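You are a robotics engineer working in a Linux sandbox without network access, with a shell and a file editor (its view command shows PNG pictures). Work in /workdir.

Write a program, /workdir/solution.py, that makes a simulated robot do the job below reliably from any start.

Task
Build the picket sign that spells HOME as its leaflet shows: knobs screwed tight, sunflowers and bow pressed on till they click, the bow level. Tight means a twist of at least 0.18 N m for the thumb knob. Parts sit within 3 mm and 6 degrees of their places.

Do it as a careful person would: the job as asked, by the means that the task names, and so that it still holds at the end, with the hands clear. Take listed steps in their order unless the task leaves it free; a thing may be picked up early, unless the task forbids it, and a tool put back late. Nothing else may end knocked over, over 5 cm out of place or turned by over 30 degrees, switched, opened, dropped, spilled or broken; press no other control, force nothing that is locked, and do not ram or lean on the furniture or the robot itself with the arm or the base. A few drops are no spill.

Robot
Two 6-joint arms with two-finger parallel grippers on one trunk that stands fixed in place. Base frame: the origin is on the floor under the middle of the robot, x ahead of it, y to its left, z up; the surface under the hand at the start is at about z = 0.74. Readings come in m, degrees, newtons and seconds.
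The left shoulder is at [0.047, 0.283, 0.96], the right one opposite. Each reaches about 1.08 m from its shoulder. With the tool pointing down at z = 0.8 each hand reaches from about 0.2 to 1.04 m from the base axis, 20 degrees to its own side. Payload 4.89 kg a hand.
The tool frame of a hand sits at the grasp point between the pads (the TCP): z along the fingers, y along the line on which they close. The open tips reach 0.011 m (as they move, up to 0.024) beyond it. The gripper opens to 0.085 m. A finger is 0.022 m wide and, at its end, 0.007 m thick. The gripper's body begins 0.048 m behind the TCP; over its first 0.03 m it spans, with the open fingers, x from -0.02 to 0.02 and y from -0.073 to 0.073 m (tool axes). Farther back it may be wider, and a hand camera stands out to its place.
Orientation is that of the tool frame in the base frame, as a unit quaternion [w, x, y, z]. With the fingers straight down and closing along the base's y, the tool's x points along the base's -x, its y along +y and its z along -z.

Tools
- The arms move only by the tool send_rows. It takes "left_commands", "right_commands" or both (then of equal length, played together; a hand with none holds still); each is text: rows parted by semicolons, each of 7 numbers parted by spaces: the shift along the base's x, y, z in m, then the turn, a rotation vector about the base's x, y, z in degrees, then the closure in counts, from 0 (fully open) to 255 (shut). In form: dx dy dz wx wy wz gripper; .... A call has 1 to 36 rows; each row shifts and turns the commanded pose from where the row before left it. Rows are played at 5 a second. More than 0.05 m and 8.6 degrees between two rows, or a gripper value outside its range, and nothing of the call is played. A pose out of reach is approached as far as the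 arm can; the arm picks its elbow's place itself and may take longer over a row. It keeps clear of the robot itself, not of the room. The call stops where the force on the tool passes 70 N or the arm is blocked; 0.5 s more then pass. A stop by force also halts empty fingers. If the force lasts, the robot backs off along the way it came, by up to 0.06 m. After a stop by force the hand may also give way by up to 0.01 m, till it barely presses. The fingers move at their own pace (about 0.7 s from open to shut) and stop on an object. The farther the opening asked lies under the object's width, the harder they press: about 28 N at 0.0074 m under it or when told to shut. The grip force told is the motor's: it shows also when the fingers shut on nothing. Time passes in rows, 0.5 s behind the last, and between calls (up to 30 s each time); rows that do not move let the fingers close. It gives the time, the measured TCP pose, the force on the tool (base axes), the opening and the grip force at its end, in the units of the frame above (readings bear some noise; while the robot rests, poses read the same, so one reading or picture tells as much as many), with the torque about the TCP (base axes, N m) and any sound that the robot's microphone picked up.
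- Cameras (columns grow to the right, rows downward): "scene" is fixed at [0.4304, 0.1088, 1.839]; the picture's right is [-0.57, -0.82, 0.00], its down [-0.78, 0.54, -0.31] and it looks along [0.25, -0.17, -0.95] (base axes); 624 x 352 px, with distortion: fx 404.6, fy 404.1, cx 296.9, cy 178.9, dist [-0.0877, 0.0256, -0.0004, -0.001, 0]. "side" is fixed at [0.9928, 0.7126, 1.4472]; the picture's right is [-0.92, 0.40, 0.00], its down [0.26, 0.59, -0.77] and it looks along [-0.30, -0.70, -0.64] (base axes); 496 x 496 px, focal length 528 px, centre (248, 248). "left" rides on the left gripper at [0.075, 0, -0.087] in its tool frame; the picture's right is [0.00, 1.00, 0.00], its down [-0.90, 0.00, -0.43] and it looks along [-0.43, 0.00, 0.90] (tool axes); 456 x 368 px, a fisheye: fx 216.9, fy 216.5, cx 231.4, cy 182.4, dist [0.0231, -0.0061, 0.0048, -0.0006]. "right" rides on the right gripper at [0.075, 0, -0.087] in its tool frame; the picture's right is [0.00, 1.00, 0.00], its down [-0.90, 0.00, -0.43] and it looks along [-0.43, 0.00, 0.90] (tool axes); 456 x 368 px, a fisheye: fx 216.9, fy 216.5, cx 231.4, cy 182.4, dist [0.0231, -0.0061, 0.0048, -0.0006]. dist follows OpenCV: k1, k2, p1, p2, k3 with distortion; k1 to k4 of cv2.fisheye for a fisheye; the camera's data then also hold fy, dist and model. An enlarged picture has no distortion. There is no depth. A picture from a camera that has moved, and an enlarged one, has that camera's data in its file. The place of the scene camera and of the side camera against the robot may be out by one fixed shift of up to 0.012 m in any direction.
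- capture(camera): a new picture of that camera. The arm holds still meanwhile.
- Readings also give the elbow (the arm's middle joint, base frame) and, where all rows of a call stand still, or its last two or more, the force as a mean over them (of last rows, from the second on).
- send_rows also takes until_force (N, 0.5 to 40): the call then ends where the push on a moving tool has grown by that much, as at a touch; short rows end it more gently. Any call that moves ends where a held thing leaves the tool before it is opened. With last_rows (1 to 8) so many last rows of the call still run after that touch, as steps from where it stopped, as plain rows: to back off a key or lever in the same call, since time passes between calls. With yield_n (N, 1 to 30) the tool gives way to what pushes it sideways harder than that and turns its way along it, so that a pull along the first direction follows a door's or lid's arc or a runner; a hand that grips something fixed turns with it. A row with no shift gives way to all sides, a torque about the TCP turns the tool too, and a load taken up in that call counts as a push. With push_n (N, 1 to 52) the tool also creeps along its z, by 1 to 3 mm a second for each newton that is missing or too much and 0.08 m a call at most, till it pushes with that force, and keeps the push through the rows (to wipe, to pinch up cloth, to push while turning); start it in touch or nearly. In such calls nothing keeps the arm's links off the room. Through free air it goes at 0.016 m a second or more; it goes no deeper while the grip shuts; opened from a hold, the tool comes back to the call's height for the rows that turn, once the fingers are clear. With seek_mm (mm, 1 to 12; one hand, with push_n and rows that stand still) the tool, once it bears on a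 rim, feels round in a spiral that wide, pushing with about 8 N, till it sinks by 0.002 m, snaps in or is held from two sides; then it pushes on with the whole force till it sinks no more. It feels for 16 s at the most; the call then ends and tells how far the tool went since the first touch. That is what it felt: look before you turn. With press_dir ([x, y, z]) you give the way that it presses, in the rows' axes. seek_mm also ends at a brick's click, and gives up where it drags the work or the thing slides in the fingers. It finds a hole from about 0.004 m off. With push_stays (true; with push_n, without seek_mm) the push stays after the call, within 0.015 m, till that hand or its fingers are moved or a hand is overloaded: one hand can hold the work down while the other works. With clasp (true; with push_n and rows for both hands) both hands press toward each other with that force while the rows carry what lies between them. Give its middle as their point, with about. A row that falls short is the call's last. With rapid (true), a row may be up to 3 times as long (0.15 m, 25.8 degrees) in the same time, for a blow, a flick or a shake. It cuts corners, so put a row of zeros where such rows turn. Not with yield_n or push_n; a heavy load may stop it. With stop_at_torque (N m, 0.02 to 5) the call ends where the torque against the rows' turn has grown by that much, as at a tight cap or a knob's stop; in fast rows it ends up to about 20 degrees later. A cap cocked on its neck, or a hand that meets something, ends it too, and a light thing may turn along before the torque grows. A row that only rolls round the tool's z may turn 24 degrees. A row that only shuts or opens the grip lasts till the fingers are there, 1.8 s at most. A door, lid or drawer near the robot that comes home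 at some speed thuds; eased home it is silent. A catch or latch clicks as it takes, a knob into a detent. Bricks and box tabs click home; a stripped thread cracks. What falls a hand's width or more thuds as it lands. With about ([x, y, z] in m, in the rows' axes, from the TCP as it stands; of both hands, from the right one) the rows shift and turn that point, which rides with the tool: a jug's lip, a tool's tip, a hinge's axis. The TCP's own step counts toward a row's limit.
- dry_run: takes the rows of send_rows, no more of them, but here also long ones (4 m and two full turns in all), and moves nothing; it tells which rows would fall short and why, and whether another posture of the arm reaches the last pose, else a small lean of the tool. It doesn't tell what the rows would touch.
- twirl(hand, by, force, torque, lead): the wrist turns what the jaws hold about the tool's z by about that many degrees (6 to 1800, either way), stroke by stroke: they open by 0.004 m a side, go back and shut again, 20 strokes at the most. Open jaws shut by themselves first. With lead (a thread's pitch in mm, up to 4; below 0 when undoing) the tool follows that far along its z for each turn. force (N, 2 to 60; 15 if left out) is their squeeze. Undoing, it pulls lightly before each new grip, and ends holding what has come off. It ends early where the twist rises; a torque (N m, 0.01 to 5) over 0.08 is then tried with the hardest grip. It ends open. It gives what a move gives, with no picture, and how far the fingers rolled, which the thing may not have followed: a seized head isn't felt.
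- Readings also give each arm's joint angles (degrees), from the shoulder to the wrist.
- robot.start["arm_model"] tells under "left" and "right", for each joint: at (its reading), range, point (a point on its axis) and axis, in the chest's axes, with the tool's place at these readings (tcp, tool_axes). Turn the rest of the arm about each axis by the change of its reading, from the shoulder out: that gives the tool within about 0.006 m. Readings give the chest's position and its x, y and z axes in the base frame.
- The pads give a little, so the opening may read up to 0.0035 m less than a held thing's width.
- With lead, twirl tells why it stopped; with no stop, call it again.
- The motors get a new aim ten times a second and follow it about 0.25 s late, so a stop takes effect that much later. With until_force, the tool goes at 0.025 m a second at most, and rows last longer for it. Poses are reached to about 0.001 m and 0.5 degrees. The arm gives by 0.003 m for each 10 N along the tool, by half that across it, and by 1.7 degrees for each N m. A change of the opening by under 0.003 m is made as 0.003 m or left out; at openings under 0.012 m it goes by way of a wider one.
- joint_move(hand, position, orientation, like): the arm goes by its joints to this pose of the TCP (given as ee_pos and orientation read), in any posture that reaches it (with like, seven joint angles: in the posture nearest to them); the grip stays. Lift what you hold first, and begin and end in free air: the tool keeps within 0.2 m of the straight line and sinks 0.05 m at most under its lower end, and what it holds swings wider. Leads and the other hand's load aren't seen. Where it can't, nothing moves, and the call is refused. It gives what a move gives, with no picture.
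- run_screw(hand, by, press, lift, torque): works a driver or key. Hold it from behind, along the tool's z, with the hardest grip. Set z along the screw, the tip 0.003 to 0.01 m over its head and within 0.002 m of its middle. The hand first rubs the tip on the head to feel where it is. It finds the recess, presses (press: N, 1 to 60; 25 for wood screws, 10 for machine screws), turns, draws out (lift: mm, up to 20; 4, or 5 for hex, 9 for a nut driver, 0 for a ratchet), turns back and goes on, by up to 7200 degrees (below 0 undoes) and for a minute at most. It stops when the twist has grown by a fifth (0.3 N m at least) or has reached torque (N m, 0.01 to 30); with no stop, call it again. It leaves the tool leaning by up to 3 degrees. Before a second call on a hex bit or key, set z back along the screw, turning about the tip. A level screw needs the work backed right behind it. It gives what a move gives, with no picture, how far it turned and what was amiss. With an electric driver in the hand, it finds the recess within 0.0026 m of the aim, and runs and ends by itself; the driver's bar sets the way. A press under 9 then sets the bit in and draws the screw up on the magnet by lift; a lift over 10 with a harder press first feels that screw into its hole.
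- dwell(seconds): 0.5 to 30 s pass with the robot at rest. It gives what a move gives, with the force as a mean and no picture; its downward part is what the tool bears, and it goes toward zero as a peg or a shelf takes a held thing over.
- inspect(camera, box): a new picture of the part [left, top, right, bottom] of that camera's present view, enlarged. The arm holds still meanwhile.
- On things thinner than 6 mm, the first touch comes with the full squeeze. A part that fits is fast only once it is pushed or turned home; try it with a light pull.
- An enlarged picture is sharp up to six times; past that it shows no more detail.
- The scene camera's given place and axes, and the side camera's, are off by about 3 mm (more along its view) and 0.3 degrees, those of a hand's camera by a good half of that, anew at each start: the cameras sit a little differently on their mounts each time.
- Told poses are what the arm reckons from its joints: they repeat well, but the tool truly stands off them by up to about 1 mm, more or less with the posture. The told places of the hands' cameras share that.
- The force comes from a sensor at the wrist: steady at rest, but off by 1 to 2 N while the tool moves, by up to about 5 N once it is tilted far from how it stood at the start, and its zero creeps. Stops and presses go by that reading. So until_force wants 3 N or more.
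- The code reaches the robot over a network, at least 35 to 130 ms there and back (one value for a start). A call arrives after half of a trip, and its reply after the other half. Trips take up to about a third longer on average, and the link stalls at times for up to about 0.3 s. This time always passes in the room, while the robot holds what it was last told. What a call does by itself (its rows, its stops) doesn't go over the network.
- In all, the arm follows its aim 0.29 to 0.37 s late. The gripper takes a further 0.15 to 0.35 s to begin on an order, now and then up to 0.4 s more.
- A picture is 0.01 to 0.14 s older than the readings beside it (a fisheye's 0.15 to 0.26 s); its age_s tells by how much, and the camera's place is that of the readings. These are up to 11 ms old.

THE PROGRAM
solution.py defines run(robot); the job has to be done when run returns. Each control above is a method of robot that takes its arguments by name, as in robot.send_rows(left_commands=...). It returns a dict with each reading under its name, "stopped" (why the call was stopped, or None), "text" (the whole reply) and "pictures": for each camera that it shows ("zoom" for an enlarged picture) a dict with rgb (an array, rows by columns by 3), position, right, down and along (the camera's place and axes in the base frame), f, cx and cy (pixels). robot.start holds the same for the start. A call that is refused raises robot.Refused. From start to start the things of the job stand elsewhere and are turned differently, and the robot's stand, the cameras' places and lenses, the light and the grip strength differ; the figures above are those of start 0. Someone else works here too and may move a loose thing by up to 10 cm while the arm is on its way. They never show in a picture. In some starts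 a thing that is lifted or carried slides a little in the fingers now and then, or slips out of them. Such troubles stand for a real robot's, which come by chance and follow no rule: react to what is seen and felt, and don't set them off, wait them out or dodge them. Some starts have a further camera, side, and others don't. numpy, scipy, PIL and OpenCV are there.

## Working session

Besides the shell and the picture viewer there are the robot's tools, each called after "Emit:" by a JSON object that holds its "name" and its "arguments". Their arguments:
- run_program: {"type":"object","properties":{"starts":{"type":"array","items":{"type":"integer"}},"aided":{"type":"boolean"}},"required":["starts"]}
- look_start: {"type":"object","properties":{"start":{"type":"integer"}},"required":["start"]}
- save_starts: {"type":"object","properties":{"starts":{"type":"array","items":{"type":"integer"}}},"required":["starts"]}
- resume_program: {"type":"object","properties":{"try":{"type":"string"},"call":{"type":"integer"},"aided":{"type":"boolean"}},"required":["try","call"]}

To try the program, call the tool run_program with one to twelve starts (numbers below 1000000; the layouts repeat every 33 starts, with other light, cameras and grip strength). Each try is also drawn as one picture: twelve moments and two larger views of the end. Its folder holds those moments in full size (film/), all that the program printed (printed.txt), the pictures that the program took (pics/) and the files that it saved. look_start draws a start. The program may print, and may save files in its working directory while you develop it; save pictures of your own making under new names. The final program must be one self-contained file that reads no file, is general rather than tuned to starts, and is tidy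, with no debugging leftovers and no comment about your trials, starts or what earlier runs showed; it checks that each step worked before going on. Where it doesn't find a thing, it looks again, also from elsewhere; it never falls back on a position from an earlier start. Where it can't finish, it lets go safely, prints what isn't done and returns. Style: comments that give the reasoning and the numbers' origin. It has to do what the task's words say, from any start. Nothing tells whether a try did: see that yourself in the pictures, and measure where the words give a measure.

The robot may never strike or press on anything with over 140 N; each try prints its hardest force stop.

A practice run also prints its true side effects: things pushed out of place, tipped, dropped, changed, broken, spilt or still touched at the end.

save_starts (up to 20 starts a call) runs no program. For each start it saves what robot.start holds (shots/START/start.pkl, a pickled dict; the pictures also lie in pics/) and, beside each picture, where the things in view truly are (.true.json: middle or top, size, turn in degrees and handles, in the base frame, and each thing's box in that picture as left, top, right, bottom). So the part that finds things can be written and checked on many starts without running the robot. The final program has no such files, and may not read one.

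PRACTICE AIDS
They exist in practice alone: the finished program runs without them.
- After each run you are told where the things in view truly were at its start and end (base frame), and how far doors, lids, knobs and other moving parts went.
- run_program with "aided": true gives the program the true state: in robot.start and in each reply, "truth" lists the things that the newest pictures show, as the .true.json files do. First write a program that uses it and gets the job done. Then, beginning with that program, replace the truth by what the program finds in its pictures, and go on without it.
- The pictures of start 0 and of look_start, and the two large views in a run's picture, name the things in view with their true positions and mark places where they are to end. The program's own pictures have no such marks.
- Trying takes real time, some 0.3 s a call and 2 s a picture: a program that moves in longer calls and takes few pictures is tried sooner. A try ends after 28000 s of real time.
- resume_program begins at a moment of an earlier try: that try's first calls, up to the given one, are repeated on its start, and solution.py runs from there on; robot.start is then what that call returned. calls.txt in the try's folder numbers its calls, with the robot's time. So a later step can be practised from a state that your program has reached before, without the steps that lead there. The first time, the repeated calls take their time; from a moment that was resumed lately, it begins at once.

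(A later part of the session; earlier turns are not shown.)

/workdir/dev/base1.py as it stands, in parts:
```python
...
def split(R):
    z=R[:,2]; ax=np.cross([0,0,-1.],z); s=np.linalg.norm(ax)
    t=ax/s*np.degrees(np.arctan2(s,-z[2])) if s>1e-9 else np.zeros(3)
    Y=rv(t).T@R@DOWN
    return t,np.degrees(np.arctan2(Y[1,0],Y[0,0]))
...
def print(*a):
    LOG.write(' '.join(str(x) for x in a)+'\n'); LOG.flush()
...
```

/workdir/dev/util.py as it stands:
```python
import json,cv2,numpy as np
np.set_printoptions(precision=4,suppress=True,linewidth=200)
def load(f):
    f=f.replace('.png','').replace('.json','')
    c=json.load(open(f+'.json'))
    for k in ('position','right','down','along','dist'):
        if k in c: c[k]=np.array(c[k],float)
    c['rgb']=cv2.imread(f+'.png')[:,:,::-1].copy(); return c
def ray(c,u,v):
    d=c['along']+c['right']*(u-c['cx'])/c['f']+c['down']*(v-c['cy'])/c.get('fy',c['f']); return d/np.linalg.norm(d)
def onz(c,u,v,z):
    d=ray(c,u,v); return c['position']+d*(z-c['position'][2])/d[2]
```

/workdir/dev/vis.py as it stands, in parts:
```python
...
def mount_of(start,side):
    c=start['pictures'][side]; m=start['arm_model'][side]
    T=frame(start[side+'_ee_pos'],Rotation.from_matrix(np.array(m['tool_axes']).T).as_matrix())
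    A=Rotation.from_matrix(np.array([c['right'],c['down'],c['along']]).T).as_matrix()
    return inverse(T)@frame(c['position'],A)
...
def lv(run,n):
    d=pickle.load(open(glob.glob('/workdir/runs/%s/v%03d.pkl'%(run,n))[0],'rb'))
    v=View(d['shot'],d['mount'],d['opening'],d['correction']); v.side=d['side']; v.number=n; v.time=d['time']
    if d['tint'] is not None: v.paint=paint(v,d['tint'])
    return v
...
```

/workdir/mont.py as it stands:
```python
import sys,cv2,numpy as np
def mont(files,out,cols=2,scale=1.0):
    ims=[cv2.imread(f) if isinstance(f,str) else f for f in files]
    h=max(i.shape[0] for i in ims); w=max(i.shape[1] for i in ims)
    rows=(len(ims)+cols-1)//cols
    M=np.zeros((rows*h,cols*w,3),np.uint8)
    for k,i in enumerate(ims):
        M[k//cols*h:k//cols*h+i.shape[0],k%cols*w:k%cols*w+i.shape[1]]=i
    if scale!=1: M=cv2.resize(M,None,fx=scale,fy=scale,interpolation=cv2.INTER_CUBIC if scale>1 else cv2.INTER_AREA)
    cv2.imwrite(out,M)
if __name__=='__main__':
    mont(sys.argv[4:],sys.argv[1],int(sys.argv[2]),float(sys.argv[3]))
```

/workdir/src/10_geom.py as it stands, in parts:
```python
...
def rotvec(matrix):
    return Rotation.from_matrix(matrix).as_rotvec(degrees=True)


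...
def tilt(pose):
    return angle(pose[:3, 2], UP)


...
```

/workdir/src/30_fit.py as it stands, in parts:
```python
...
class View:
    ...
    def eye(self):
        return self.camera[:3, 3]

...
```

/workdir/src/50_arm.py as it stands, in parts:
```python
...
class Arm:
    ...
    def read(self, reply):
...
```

```bash
cd /workdir && grep -n "down: height" runs/009_start10/full.txt | head -20; awk 'NR>=1' runs/009_start10/full.txt | grep -B12 "down: height 26.8" | cut -c1-220;  grep -B10 "down: height 7.9" runs/009_start10/full.txt| cut -c1-220; grep -B10 "down: height 11.0" runs/009_start10/full.txt| cut -c1-220; grep -n "" runs/009_start10/calls.txt | sed -n 250,275p | cut -c1-330
```

```text
94:    down: height 1.2 off [ 0.071 -0.144] force [-0.3  0.1 -0.3] True
150:    down: height 1.1 off [-0.108  0.024] force [-0.4  0.6 -0.5] True
212:    down: height 1.0 off [0.111 0.023] force [ 0.3 -0.6  1.8] True
270:    down: height 26.8 off [0.165 0.627] force [ 1.  -0.1  1.1] True
345:    down: height 19.9 off [-0.19  -0.454] force [-0.1  0.5  1. ] True
422:    down: height 18.8 off [0.398 0.092] force [ 0.  -0.5 -0.3] True
499:    down: height 8.3 off [ 0.423 -0.504] force [-0.6 -0.9 -0.4] True
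559:    down: height 7.9 off [-0.947  0.258] force [-0.5 -0.3 -0.7] True
617:    down: height 10.3 off [ 0.027 -0.06 ] force [-0.2 -0.1  1.6] True
668:    down: height 10.5 off [0.485 0.266] force [0.3 0.4 1.3] True
749:    down: height 11.0 off [-0.094  0.93 ] force [-0.8 -0.4  0.3] True
823:    down: height 10.6 off [ 0.685 -0.428] force [ 0.  -0.4 -0.3] True
901:    down: height 10.4 off [-0.32   0.268] force [ 0.3 -0.1  1.3] True
972:    down: height 10.7 off [ 0.006 -0.199] force [0.6 0.3 2. ] True
1047:    down: height 1.8 off [-0.722 -0.014] force [ 0.1 -0.5  0.4] True
1121:    down: height 9.2 off [-0.09  -0.055] force [ 0.2 -0.2  0.8] True
1204:    down: height 19.2 off [1.221 0.703] force [1.5 0.4 4.4] True
1283:    down: height 24.3 off [0.702 0.443] force [-0.7  0.8  7.2] True
1356:    down: height 5.9 off [ 0.06  -0.088] force [ 0.7 -0.1  1.9] True
    r 289.9 [ 687.4 -169.1  856.9] f [ 0.9 -0.   0.6] tq [0.04 0.11 0.02] w 0.0521
    view 44
    in hand 44 shift [-0.16   0.082  0.051] turn [-0.004 -0.34  -0.033] share 0.89 w 0.0521
    host [-0.434 -0.398 -0.06 ] turn 0.11 share 0.55 55
    r 291.3 [ 685.  -113.6  824.1] f [ 0.5 -0.2  0.5] tq [0.03 0.07 0.02] w 0.0521
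    r 292.4 [ 685.  -113.9  814.7] f [ 0.6 -0.4  0.6] tq [0.06 0.1  0.02] w 0.0521
    r 293.5 [ 685.1 -113.8  815.6] f [0.9 0.  0.7] tq [-0.01  0.12  0.02] w 0.0521
    r 294.6 [ 685.9 -114.6  815.4] f [ 0.8 -0.1  0.3] tq [-0.01  0.12  0.02] w 0.0521
    r 295.7 [ 684.9 -113.8  814.2] f [ 0.8 -0.1  0.4] tq [0.01 0.12 0.01] w 0.0521
    r 296.8 [ 685.2 -113.8  815.2] f [1.2 0.  0.1] tq [-0.01  0.16  0.01] w 0.0521
    r 297.9 [ 685.1 -113.8  815.1] f [ 0.6 -0.2  0.6] tq [0.02 0.08 0.01] w 0.0521
    r 300.2 [ 685.5 -113.3  810.9] f [ 1.  -0.1  1.1] tq [0.02 0.08 0.01] w 0.0521 stopped in row 8 (right hand): the force on the tool changed by as much as was asked; the commanded pose now lies on the row's line, as f
    down: height 26.8 off [0.165 0.627] force [ 1.  -0.1  1.1] True
    in hand 72 shift [-0.149 -0.32  -1.502] turn [ 0.052 -1.393 -0.158] share 0.99 w 0.0267
    host [0. 0. 0.] turn 0.00 share 0.00 0
    l 707.9 [626.4  84.3 826.6] f [ 0.1  0.4 -0.3] tq [-0.05  0.01  0.02] w 0.0267
    l 709.0 [627.5  85.3 818.4] f [ 0.2 -0.2 -0.9] tq [0.02 0.03 0.01] w 0.0267
    l 710.1 [626.6  84.2 817.6] f [ 0.4 -0.4 -1. ] tq [0.06 0.06 0.  ] w 0.0267
    l 711.2 [626.   84.7 817.5] f [ 0.1 -0.2 -1. ] tq [0.03 0.02 0.01] w 0.0267
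    l 712.3 [627.2  84.8 818.2] f [-0.1 -0.1 -0.6] tq [ 0.01 -0.01  0.01] w 0.0267
    l 713.4 [627.2  84.8 817.2] f [ 0.   0.3 -0.9] tq [-0.04  0.02  0.01] w 0.0267
    l 714.5 [625.8  84.7 818.2] f [-0.2  0.5 -1.4] tq [-0.07 -0.01  0.  ] w 0.0267
    l 717.0 [625.7  85.  812.7] f [-0.5 -0.3 -0.7] tq [ 0.09 -0.06  0.02] w 0.0264 stopped in row 9 (left hand): the force on the tool changed by as much as was asked; the commanded pose now lies on the row's line, as fa
    down: height 7.9 off [-0.947  0.258] force [-0.5 -0.3 -0.7] True
    in hand 97 shift [-0.121 -0.238 -1.524] turn [-0.044 -3.536 -0.68 ] share 0.45 w 0.0363
    host [0. 0. 0.] turn 0.00 share 0.00 0
    l 1094.8 [752.   19.2 828.3] f [-0.3  0.  -0.3] tq [ 0.   -0.05  0.01] w 0.0363
    l 1096.0 [751.4  18.4 820.5] f [-0.3 -0.6 -0.1] tq [ 0.09 -0.04  0.  ] w 0.0363
    l 1097.1 [752.1  19.1 819.4] f [ 0.  -0.5 -0.2] tq [0.07 0.   0.01] w 0.0363
    l 1098.2 [752.1  19.1 819.4] f [ 0.1 -0.5 -0.5] tq [0.06 0.01 0.01] w 0.0363
    l 1099.3 [751.4  18.3 820.3] f [-0.1 -0.2 -0.7] tq [ 0.04 -0.02  0.01] w 0.0363
    l 1100.4 [752.1  19.1 819.4] f [-0.3  0.1 -0.4] tq [ 0.   -0.05  0.  ] w 0.0363
    l 1101.5 [751.8  19.3 820.6] f [ 0.1  0.1 -0.7] tq [-0.02  0.02  0.  ] w 0.0363
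    l 1103.4 [751.7  19.8 817.8] f [-0.8 -0.4  0.3] tq [ 0.09 -0.11 -0.01] w 0.0363 stopped in row 6 (left hand): the force on the tool changed by as much as was asked; the commanded pose now lies on the row's line, as f
    down: height 11.0 off [-0.094  0.93 ] force [-0.8 -0.4  0.3] True
250:250 377.4 s send_rows
251:251 378.8 s send_rows
252:252 380.1 s send_rows
253:253 381.4 s send_rows
254:254 382.8 s send_rows
255:255 383.9 s send_rows
256:256 386.1 s send_rows
257:257 387.4 s send_rows
258:258 389.5 s send_rows
259:259 389.6 s inspect
260:260 393.4 s send_rows
261:261 393.4 s capture
262:262 395.6 s send_rows
263:263 395.7 s inspect
264:264 398.1 s send_rows
265:265 398.2 s inspect
266:266 403.3 s send_rows
267:267 403.4 s inspect
268:268 404.7 s send_rows
269:269 405.8 s send_rows
270:270 406.9 s send_rows
271:271 408.0 s send_rows
272:272 409.1 s send_rows
273:273 410.2 s send_rows
274:274 412.9 s send_rows
275:275 414.0 s send_rows
```

```bash
cd /workdir && cat > dev/t8.py <<'EOF'
exec(open('/workdir/dev/vis.py').read())
import re
last={}
for l in open('runs/009_start10/full.txt'):
    m=re.match(r'\s+([lr]) ([\d.]+) \[([^\]]*)\]',l)
    if m: last[m[1]]=np.array(m[3].split(),float)
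    m=re.match(r'\s+view (\d+)',l)
    if m:
        v=lv('009_start10',int(m[1])); d=v.tool[:3,3]*1000-last[v.side[0]]
        print(m[1],v.side[0],d.round(1),'%.2f'%(180-tilt(v.tool)),end=' | ' if int(m[1])%5!=4 else '\n')
EOF
python3 dev/t8.py; python3 -c "
import pickle;d=pickle.load(open('/workdir/runs/009_start10/v044.pkl','rb'));print({k:v for k,v in d['shot'].items() if k!='rgb'})"
```

```text
0 l [ 1.6 -1.8 -0.6] 0.31 | 1 l [ 1.5 -1.5 -0.2] 0.33 | 2 l [ 1.4 -1.4 -0.3] 0.08 | 3 r [-1.8 -1.3  0.2] 0.26 | 4 r [-1.6 -1.5  0. ] 0.26
5 r [-1.4 -1.8  0. ] 0.14 | 6 r [-0.3  0.8  0.1] 0.14 | 7 r [-1.3  1.2  0.1] 0.09 | 8 r [-2.9  0.   0. ] 0.11 | 9 r [-0.6  0.1 -0.7] 20.06
10 r [-0.7 -1.2 -0.1] 0.05 | 11 r [-2.4 -1.2 -0. ] 0.19 | 12 l [ 0.2  0.9 -0.1] 0.37 | 13 l [ 0.4 -1.2 -0.3] 0.40 | 14 l [ 2.2 -1.2 -0. ] 0.05
15 l [0.1 0.8 0.3] 20.24 | 16 l [ 2.1  1.7 -0.4] 0.20 | 17 l [ 3.2  0.4 -0. ] 0.20 | 18 l [-0.2  0.3 -0.6] 0.38 | 19 l [-0.2  0.3 -0.6] 0.34
20 l [-0.1  0.2 -0.3] 0.14 | 21 l [-0.2  0.3 -0.1] 0.06 | 22 l [-0.1  0.4 -0.1] 0.09 | 23 l [-0.2  0.2 -0.2] 0.07 | 24 l [-0.3  0.3 -0.2] 0.55
25 l [-0.1  0.6 -0.3] 0.04 | 26 l [-0.5  0.2 -0.1] 0.04 | 27 l [-0.4  0.2  0. ] 0.04 | 28 l [-0.6  0.3 -0.3] 0.05 | 29 l [-0.2  0.4 -0.4] 0.48
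30 l [-0.   0.3 -0.2] 0.43 | 31 l [-0.2  0.1 -0.1] 1.02 | 32 r [-0.  -0.   0.1] 0.22 | 33 r [-0.   0.  -0.1] 0.29 | 34 r [-0.2 -0.1 -0.3] 0.28
35 r [-0.3 -0.   0.2] 0.25 | 36 r [-0.2  0.  -0. ] 0.26 | 37 r [-0.1  0.1  0.3] 0.20 | 38 r [-0.2 -0.  -0.1] 0.66 | 39 r [-0.2 -0.2 -0.2] 0.18
40 r [0.1 0.1 0. ] 0.35 | 41 r [-0.2  0.  -0. ] 0.29 | 42 r [-0.1 -0.1 -0. ] 3.43 | 43 r [-0.1 -0.3  0. ] 3.19 | 44 r [-2.8 -0.  -0.4] 0.65
45 r [-3.2 -0.3  0. ] 0.38 | 46 l [-0.1  0.3  0. ] 0.20 | 47 l [-0.2  0.2 -0.3] 0.35 | 48 l [-0.2  0.2 -0.2] 0.23 | 49 l [1.6 1.8 0.1] 0.20
50 l [ 1.8  1.8 -0. ] 0.18 | 51 l [1.6 1.7 0. ] 0.19 | 52 l [ 1.1  1.4 -0.3] 0.49 | 53 l [-0.1  0.4 -0.6] 0.14 | 54 l [-0.   0.4 -0.1] 0.31
55 l [ 0.   0.3 -0.4] 0.12 | 56 l [ 1.6  1.8 -0.2] 0.34 | 57 l [ 1.6  1.6 -0.2] 0.39 | 58 l [ 1.7  2.  -0.3] 0.38 | 59 l [ 1.5  2.1 -0.1] 0.83
60 l [-0.2  0.1 -0.3] 0.33 | 61 l [-0.   0.3 -0.3] 0.17 | 62 l [ 0.1  0.2 -0.3] 0.14 | 63 l [ 0.2  0.4 -0.3] 0.36 | 64 l [-0.3  0.3 -0.1] 0.21
65 l [-0.1  0.1 -0.1] 0.17 | 66 l [ 0.1  0.1 -0.4] 1.48 | 67 l [-0.3  0.3 -0.1] 0.22 | 68 l [-0.3  0.4  0. ] 0.28 | 69 l [-0.2  0.4 -0.1] 0.18
70 l [-0.2  0.1 -0.2] 0.24 | 71 l [-0.4  0.1 -0.4] 0.27 | 72 l [-0.3  0.3 -0.1] 0.40 | 73 l [-0.   0.3 -0.4] 1.26 | 74 r [0.  0.  0.3] 0.06
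75 r [-0.1 -0.1 -0.2] 0.10 | 76 r [-0.2 -0.3 -0. ] 0.21 | 77 r [ 0.   0.1 -0.1] 0.38 | 78 r [-0.   0.2  0.1] 0.14 | 79 r [ 0.1 -0.3 -0. ] 0.27
80 r [ 0.2  0.5 -0. ] 0.80 | 81 r [-0.  -0.1 -0. ] 0.38 | 82 r [ 0.1 -0.1  0.1] 0.31 | 83 r [ 0.  -0.2  0.2] 0.26 | 84 r [-0.  -0.2  0.1] 0.11
85 r [-0.1 -0.1 -0.2] 0.11 | 86 r [-0.2 -0.2  0. ] 0.37 | 87 r [-0.3 -0.3 -0.1] 0.90 | 88 l [-0.2  0.3 -0.2] 0.09 | 89 l [-0.2  0.3 -0.3] 0.17
90 l [-0.1  0.3 -0.3] 0.12 | 91 l [-0.4  0.4 -0.2] 0.10 | 92 l [-0.5  0.1 -0.1] 0.23 | 93 l [ 0.2  0.2 -0.4] 0.22 | 94 l [-0.1  0.4 -0.4] 0.26
95 l [ 0.1  0.3 -0.2] 0.24 | 96 l [-0.1  0.2 -0.3] 0.25 | 97 l [-0.3  0.4 -0. ] 0.27 | 98 l [-0.2  0.3 -0.2] 3.82 | 99 l [-0.   0.5 -0.4] 0.14
100 l [-0.1  0.4 -0.3] 0.12 | 101 l [-0.   0.3 -0.4] 0.14 | 102 l [-0.2  0.5 -0.1] 0.38 | 103 l [-0.2  0.2 -0.3] 0.12 | 104 l [-0.2  0.5 -0.3] 0.13
105 l [-0.   0.4 -0.5] 4.87 | 106 r [-0.1 -0.1 -0.1] 0.07 | 107 r [ 0.  -0.2  0.1] 0.12 | 108 r [-0.1 -0.2  0.1] 0.19 | 109 r [-0.4 -0.2  0. ] 0.52
110 r [0.1 0.2 0. ] 0.11 | 111 r [-0.3 -0.1  0.1] 0.11 | 112 r [ 0.  -0.1 -0.1] 3.08 | 113 r [ 0.1 -0.4 -0.2] 0.34 | 114 r [-0.1 -0.3  0.2] 0.35
115 r [ 0.  -0.2 -0.1] 0.28 | 116 r [0.  0.1 0. ] 0.40 | 117 r [-0.4 -0.1 -0.2] 0.08 | 118 r [-0.1 -0.3 -0.1] 0.33 | 119 r [ 0.2 -0.4  0. ] 2.82
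120 l [-0.1  0.4 -0.4] 0.17 | 121 l [-0.2  0.3 -0.2] 0.23 | 122 l [-0.1  0.7 -0.4] 0.09 | 123 l [-0.2  0.4 -0.1] 0.56 | 124 l [-0.2  0.2 -0.3] 0.50
125 l [-0.2  0.1 -0.3] 0.12 | 126 l [-0.2  0.5 -0.4] 0.59 | 127 l [ 0.3  0.4 -0.3] 0.19 | 128 l [ 0.   0.4 -0.4] 0.31 | 129 l [-0.2  0.4 -0.3] 0.20
130 l [-0.2  0.2 -0.2] 0.41 | 131 l [-0.2 -0.1 -0.2] 0.41 | 132 l [ 3.  -0.1 -0.3] 0.32 | 133 l [ 3.2  0.1 -0.2] 0.66 | 134 r [-0.  -0.3 -0.1] 0.15
135 r [-0.   0.1 -0.1] 0.32 | 136 r [-0.  -0.1  0.3] 0.08 | 137 r [-0.3 -0.2 -0.1] 0.09 | 138 r [ 0.3 -0.1  0. ] 0.25 | 139 r [-0.1 -0.1 -0.1] 0.18
140 r [-0.6  1.1  0.1] 0.26 | 141 r [-0.3  1.3  0.1] 0.70 | 142 r [-1.6  1.3  0.3] 0.06 | 143 r [-1.7  1.6  0.1] 0.88 | 144 r [ 0.  -0.2  0.2] 0.25
145 r [-0.1 -0.2  0.1] 0.56 | 146 r [ 0.  -0.1 -0.2] 0.07 | 147 r [-1.5  1.7  0. ] 0.08 | 148 r [-1.6  1.5  0.3] 0.44 | 149 r [-1.3 -1.4 -0. ] 0.40
150 r [-1.5 -1.6  0. ] 0.76 | 151 l [-0.   0.5 -0.1] 0.13 | 152 l [-0.1  0.3 -0.5] 0.35 | 153 l [-0.2  0.5 -0.3] 0.47 | 154 l [ 0.2 -0.9 -0.1] 0.11
155 l [-0.2 -0.6 -0. ] 0.46 | 156 l [-0.5  0.4 -0.4] 0.14 | 157 l [-0.1  0.4 -0.1] 1.12 | {'position': array([ 0.7618, -0.17  ,  0.9434]), 'right': array([-0.0021, -1.    , -0.0079]), 'down': array([-0.8994, -0.0016,  0.4373]), 'along': array([-0.4373,  0.008 , -0.8993]), 'f': 242.8, 'cx': 255.9, 'cy': 251.6, 'age_s': 0.211}
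```

```bash
cd /workdir && cat > dev/t8.py <<'EOF'
exec(open('/workdir/dev/vis.py').read())
import re
last={}; D={'l':[],'r':[]}
for l in open('runs/009_start10/full.txt'):
    m=re.match(r'\s+([lr]) ([\d.]+) \[([^\]]*)\]',l)
    if m: last[m[1]]=np.array(m[3].split(),float)
    m=re.match(r'\s+view (\d+)',l)
    if m:
        v=lv('009_start10',int(m[1])); D[v.side[0]].append((v.tool[:3,:3],v.told[:3,3]*1000-last[v.side[0]]))
for s in D:
    A=np.vstack([np.c_[R,np.eye(3)] for R,d in D[s]]); b=np.concatenate([d for R,d in D[s]])
    x=np.linalg.lstsq(A,b,rcond=None)[0]; print(s,x,(A@x-b).reshape(-1,3).std(0))
for st in (0,1,2,3,10):
    S=pickle.load(open('shots/%d/start.pkl'%st,'rb'))
    for side in ('left','right'):
        M=mount_of(S,side); print(st,side,M[:3,3]*1000,rotvec(M[:3,:3]))
EOF
python3 dev/t8.py; grep -A9 "down: height 11.0" runs/009_start10/log.txt | cut -c1-100;grep -A9 "down: height 5.9" runs/009_start10/log.txt | cut -c1-100; grep -A9 "down: height 9.2" runs/009_start10/log.txt | cut -c1-100
```

```text
l [ 75.0467   0.0247 -87.2811   1.4946   0.1617  -0.5256] [0.1644 0.1458 0.158 ]
r [ 75.0495  -0.0481 -86.6478  -1.5232  -0.079    0.8311] [0.1599 0.1718 0.149 ]
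0 left [ 74.3828  -0.7037 -86.8147] [-19.9924 -19.9169  88.3992]
0 right [ 75.7427   0.9833 -87.4621] [-19.9957 -19.9154  88.3899]
1 left [ 74.6862  -1.5048 -86.6948] [-20.0457 -19.8945  88.2405]
1 right [ 75.4427   1.1941 -87.3619] [-20.0545 -19.9035  88.2486]
2 left [ 74.7862  -1.4791 -86.626 ] [-19.8973 -19.8432  88.4166]
2 right [ 75.3027   1.2317 -87.3835] [-19.9038 -19.8377  88.4248]
3 left [ 76.3234   1.2592 -86.7772] [-20.0191 -19.9245  88.2863]
3 right [ 74.1824  -0.9162 -87.6147] [-20.0008 -19.9394  88.3005]
10 left [ 73.4     -0.1101 -87.    ] [-19.972  -19.9573  88.3344]
10 right [ 76.5213  -0.0333 -87.4689] [-19.9919 -19.9585  88.3492]
    down: height 11.0 off [-0.094  0.93 ] force [-0.8 -0.4  0.3] True
    press: height 10.9 force [-0.71 -0.44  2.27] {'stopped': None, 'time_s': 1104.7}
    press: height 10.9 force [-1.56 -0.05  6.23] {'stopped': None, 'time_s': 1106.0}
    press: height 10.9 force [-1.97  0.17  8.18] {'stopped': None, 'time_s': 1107.3}
    press: height 10.9 force [-2.88  0.55 11.95] {'stopped': None, 'time_s': 1108.6}
    press: height 10.9 force [-3.29  0.71 13.93] {'stopped': None, 'time_s': 1110.0}
    press: height 10.8 force [-0.77  0.83 16.79] {'stopped': None, 'time_s': 1111.3}
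    press: height 10.8 force [-0.59  1.34 19.01] {'stopped': None, 'time_s': 1112.6}
    press: height 10.5 force [ 0.19  1.26 22.07] {'stopped': None, 'time_s': 1113.9}
    check 98 [-1.415 -0.475 -0.003] turn -0.17 share 0.12
    down: height 5.9 off [ 0.06  -0.088] force [ 0.7 -0.1  1.9] True
    press: height 5.7 force [ 1.4  -0.73  3.76] {'stopped': None, 'time_s': 1642.1, 'stops so far': 
    press: height 5.3 force [ 0.9  -0.14  5.64] {'stopped': None, 'time_s': 1643.4, 'stops so far': 
    press: height 5.2 force [ 1.42 -0.61  7.85] {'stopped': None, 'time_s': 1644.8, 'stops so far': 
    press: height 5.1 force [2.08 0.65 9.81] {'stopped': None, 'time_s': 1646.1, 'stops so far': '3,
    press: height 4.9 force [ 0.46 -0.09 13.49] {'stopped': None, 'time_s': 1647.4, 'stops so far': 
    press: height 4.9 force [ 0.91  1.23 15.71] {'stopped': None, 'time_s': 1648.7, 'stops so far': 
    press: height 4.3 force [ 0.24  1.66 19.07] {'stopped': None, 'time_s': 1650.0, 'stops so far': 
    press: height 3.9 force [-1.3   0.48 21.26] {'stopped': None, 'time_s': 1651.3, 'stops so far': 
    check 157 [0.962 0.162 0.404] turn 0.18 share 0.61
    down: height 9.2 off [-0.09  -0.055] force [ 0.2 -0.2  0.8] True
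    press: height 9.0 force [ 0.72 -0.38  3.23] {'stopped': None, 'time_s': 1429.2}
    press: height 8.8 force [ 0.55 -0.21  5.56] {'stopped': None, 'time_s': 1430.5}
    press: height 8.7 force [ 0.85 -0.96  7.69] {'stopped': None, 'time_s': 1431.8}
    press: height 8.6 force [ 0.74 -0.92  9.61] {'stopped': None, 'time_s': 1433.1}
    press: height 8.5 force [ 0.93  0.88 13.29] {'stopped': None, 'time_s': 1434.5}
    press: height 8.4 force [-0.71 -0.37 15.51] {'stopped': None, 'time_s': 1435.8}
    press: height 8.3 force [-0.64  1.57 19.37] {'stopped': None, 'time_s': 1437.1}
    press: height 8.2 force [ 0.88  0.45 20.9 ] {'stopped': None, 'time_s': 1438.4}
    check 133 [1.697 0.741 0.084] turn -2.34 share 0.40
```

```bash
cd /workdir && python3 - <<'EOF'
exec(open('/workdir/dev/vis.py').read())
np.set_printoptions(precision=5)
for st in (0,1,2,3,10):
    S=pickle.load(open('shots/%d/start.pkl'%st,'rb'))
    for side in ('left','right'):
        c=S['pictures'][side]
        print(st,side,S[side+'_ee_pos'],S[side+'_orientation'],np.array(S['arm_model'][side]['tool_axes']).ravel(),c['right'],c['along'])
print(S.keys())
EOF
cat dev/x_look.py; grep -E "stopped|click|sound" runs/009_start10/full.txt | cut -c60-400 | sort | uniq -c | sort -rn | awk '{$1="";print}' | sed 's/.*w 0\.[0-9]* //' | sort | uniq -c | sort -rn | head -20
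```

```text
0 left [0.5059, 0.2414, 1.0585] [0.0, 0.0, 1.0, 0.0] [-1.     -0.0003 -0.0002 -0.0003  1.     -0.0003  0.0002 -0.0003 -1.    ] [-0.0002  1.      0.0006] [ 0.4298  0.0006 -0.9029]
0 right [0.6329, -0.2357, 1.0159] [0.0, -0.001, 1.0, 0.0] [-1.     -0.0011  0.0005 -0.0011  1.      0.     -0.0005  0.     -1.    ] [-0.0012  1.      0.0009] [ 0.4292  0.0013 -0.9032]
1 left [0.6067, 0.2009, 1.0599] [0.001, 0.002, 1.0, 0.001] [-1.      0.0039 -0.0012  0.0039  1.      0.001   0.0013  0.001  -1.    ] [0.0012 1.     0.0021] [ 0.4312  0.0014 -0.9022]
1 right [0.6448, -0.2879, 1.0354] [0.0, 0.0, 1.0, 0.0] [-1.     -0.0009  0.0005 -0.0009  1.      0.0003 -0.0005  0.0003 -1.    ] [-0.0035  1.      0.0014] [ 0.4298  0.0028 -0.9029]
2 left [0.5681, 0.1688, 1.048] [-0.001, 0.0, 1.0, 0.0] [-1.      0.0003  0.001   0.0003  1.      0.0005 -0.001   0.0005 -1.    ] [0.0005 1.     0.0012] [ 0.427   0.0008 -0.9042]
2 right [0.5334, -0.2803, 0.9964] [0.001, -0.001, 1.0, 0.0] [-1.     -0.001  -0.0011 -0.001   1.     -0.0005  0.0011 -0.0005 -1.    ] [-0.0007  1.      0.0003] [ 0.4289  0.0006 -0.9033]
3 left [0.5628, 0.2841, 1.0324] [0.0, -0.001, 1.0, 0.0] [-1.     -0.0022  0.0003 -0.0022  1.     -0.0001 -0.0003 -0.0001 -1.    ] [-0.004   1.      0.0005] [ 0.4298  0.0023 -0.9029]
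3 right [0.5646, -0.3143, 1.0685] [0.0, 0.0, 1.0, 0.0] [-1.      0.0001 -0.0002  0.0001  1.     -0.0001  0.0002 -0.0001 -1.    ] [-0.0014  1.      0.0003] [ 0.4302  0.0008 -0.9027]
10 left [0.684, 0.3035, 1.0329] [0.0, 0.0, 1.0, 0.0] [-1.     -0.0001  0.     -0.0001  1.     -0.0002  0.     -0.0002 -1.    ] [-0.0009  1.     -0.0002] [ 0.4299  0.0002 -0.9029]
10 right [0.6762, -0.2809, 1.0466] [0.001, 0.0, 1.0, 0.0] [-1.     -0.0003 -0.0009 -0.0003  1.      0.0005  0.0009  0.0005 -1.    ] [-0.0009  1.      0.0007] [ 0.4309  0.0011 -0.9024]
dict_keys(['stopped', 'text', 'time_s', 'left_ee_pos', 'left_orientation', 'left_ft_force', 'left_ft_torque', 'left_width', 'left_grasp_force', 'left_joint angles', 'left_elbow', 'right_ee_pos', 'right_orientation', 'right_ft_force', 'right_ft_torque', 'right_width', 'right_grasp_force', 'right_joint angles', 'right_elbow', 'chest position', 'chest axes', 'pictures', 'arm_model'])
def run(robot):
    sc=Scene(robot)
    for a in sc.arms: sc.park(a)
    sc.survey()
    note('bounds',[a.bound for a in sc.arms])
    for a in sc.arms[::-1]: sc.calibrate(a)
    for p in sorted(sc.loose,key=lambda p:-p.middle[1]):
        note(p.kind); sc.locate(p)
    pickle.dump([(p.name,p.pose) for p in sc.loose+[sc.back]],open('parts.pkl','wb'))
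      3 fingers rolled: 0.0 strokes: 0 stopped: the jaws are shut, and hold nothing
      2 stopped in row 9 (left hand): the force on the tool changed by as much as was asked; the commanded pose now lies on the row's line, as far along as the tool got
      2 stopped in row 8 (right hand): the force on the tool changed by as much as was asked; the commanded pose now lies on the row's line, as far along as the tool got
      2 stopped in row 7 (right hand): the force on the tool changed by as much as was asked; the commanded pose now lies on the row's line, as far along as the tool got
      2 stopped in row 5 (left hand): the force on the tool changed by as much as was asked; the commanded pose now lies on the row's line, as far along as the tool got
      2 fingers rolled: 140.0 strokes: 2 stopped: the grip shut on nothing
      1 stops so far: 3, the hardest at 86 N stopped in row 8 (left hand): the force on the tool changed by as much as was asked; the commanded pose now lies on the row's line, as far along as the tool got
      1 stops so far: 3, the hardest at 86 N stopped in row 4 (right hand): the force on the tool changed by as much as was asked; the commanded pose now lies on the row's line, as far along as the tool got
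      1 stops so far: 3, the hardest at 86 N stopped in row 2 (right hand): the force on the tool passed its limit at 86 N (the readings are from after the stop); the commanded pose is now the measured one
      1 stops so far: 2, the hardest at 78 N stopped in row 2 (right hand): the force on the tool passed its limit at 71 N (the readings are from after the stop); the commanded pose is now the measured one
      1 stops so far: 1, the hardest at 78 N stopped in row 3 (right hand): the force on the tool changed by as much as was asked; the commanded pose now lies on the row's line, as far along as the tool got
      1 stops so far: 1, the hardest at 78 N stopped in row 2 (right hand): the force on the tool passed its limit at 78 N (the readings are from after the stop); the commanded pose is now the measured one
      1 stopped in row 8 (left hand): the force on the tool changed by as much as was asked; the commanded pose now lies on the row's line, as far along as the tool got
      1 stopped in row 7 (left hand): the force on the tool changed by as much as was asked; the commanded pose now lies on the row's line, as far along as the tool got
      1 stopped in row 6 (left hand): the force on the tool changed by as much as was asked; the commanded pose now lies on the row's line, as far along as the tool got
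      1 stopped in row 5 (right hand): the force on the tool changed by as much as was asked; the commanded pose now lies on the row's line, as far along as the tool got
      1 stopped in row 20 (right hand): the force on the tool changed by as much as was asked; the commanded pose now lies on the row's line, as far along as the tool got
      1 stopped in row 20 (left hand): the force on the tool changed by as much as was asked; the commanded pose now lies on the row's line, as far along as the tool got
      1 stopped in row 19 (left hand): the force on the tool changed by as much as was asked; the commanded pose now lies on the row's line, as far along as the tool got
      1 stopped in row 12 (left hand): the force on the tool changed by as much as was asked; the commanded pose now lies on the row's line, as far along as the tool got
```

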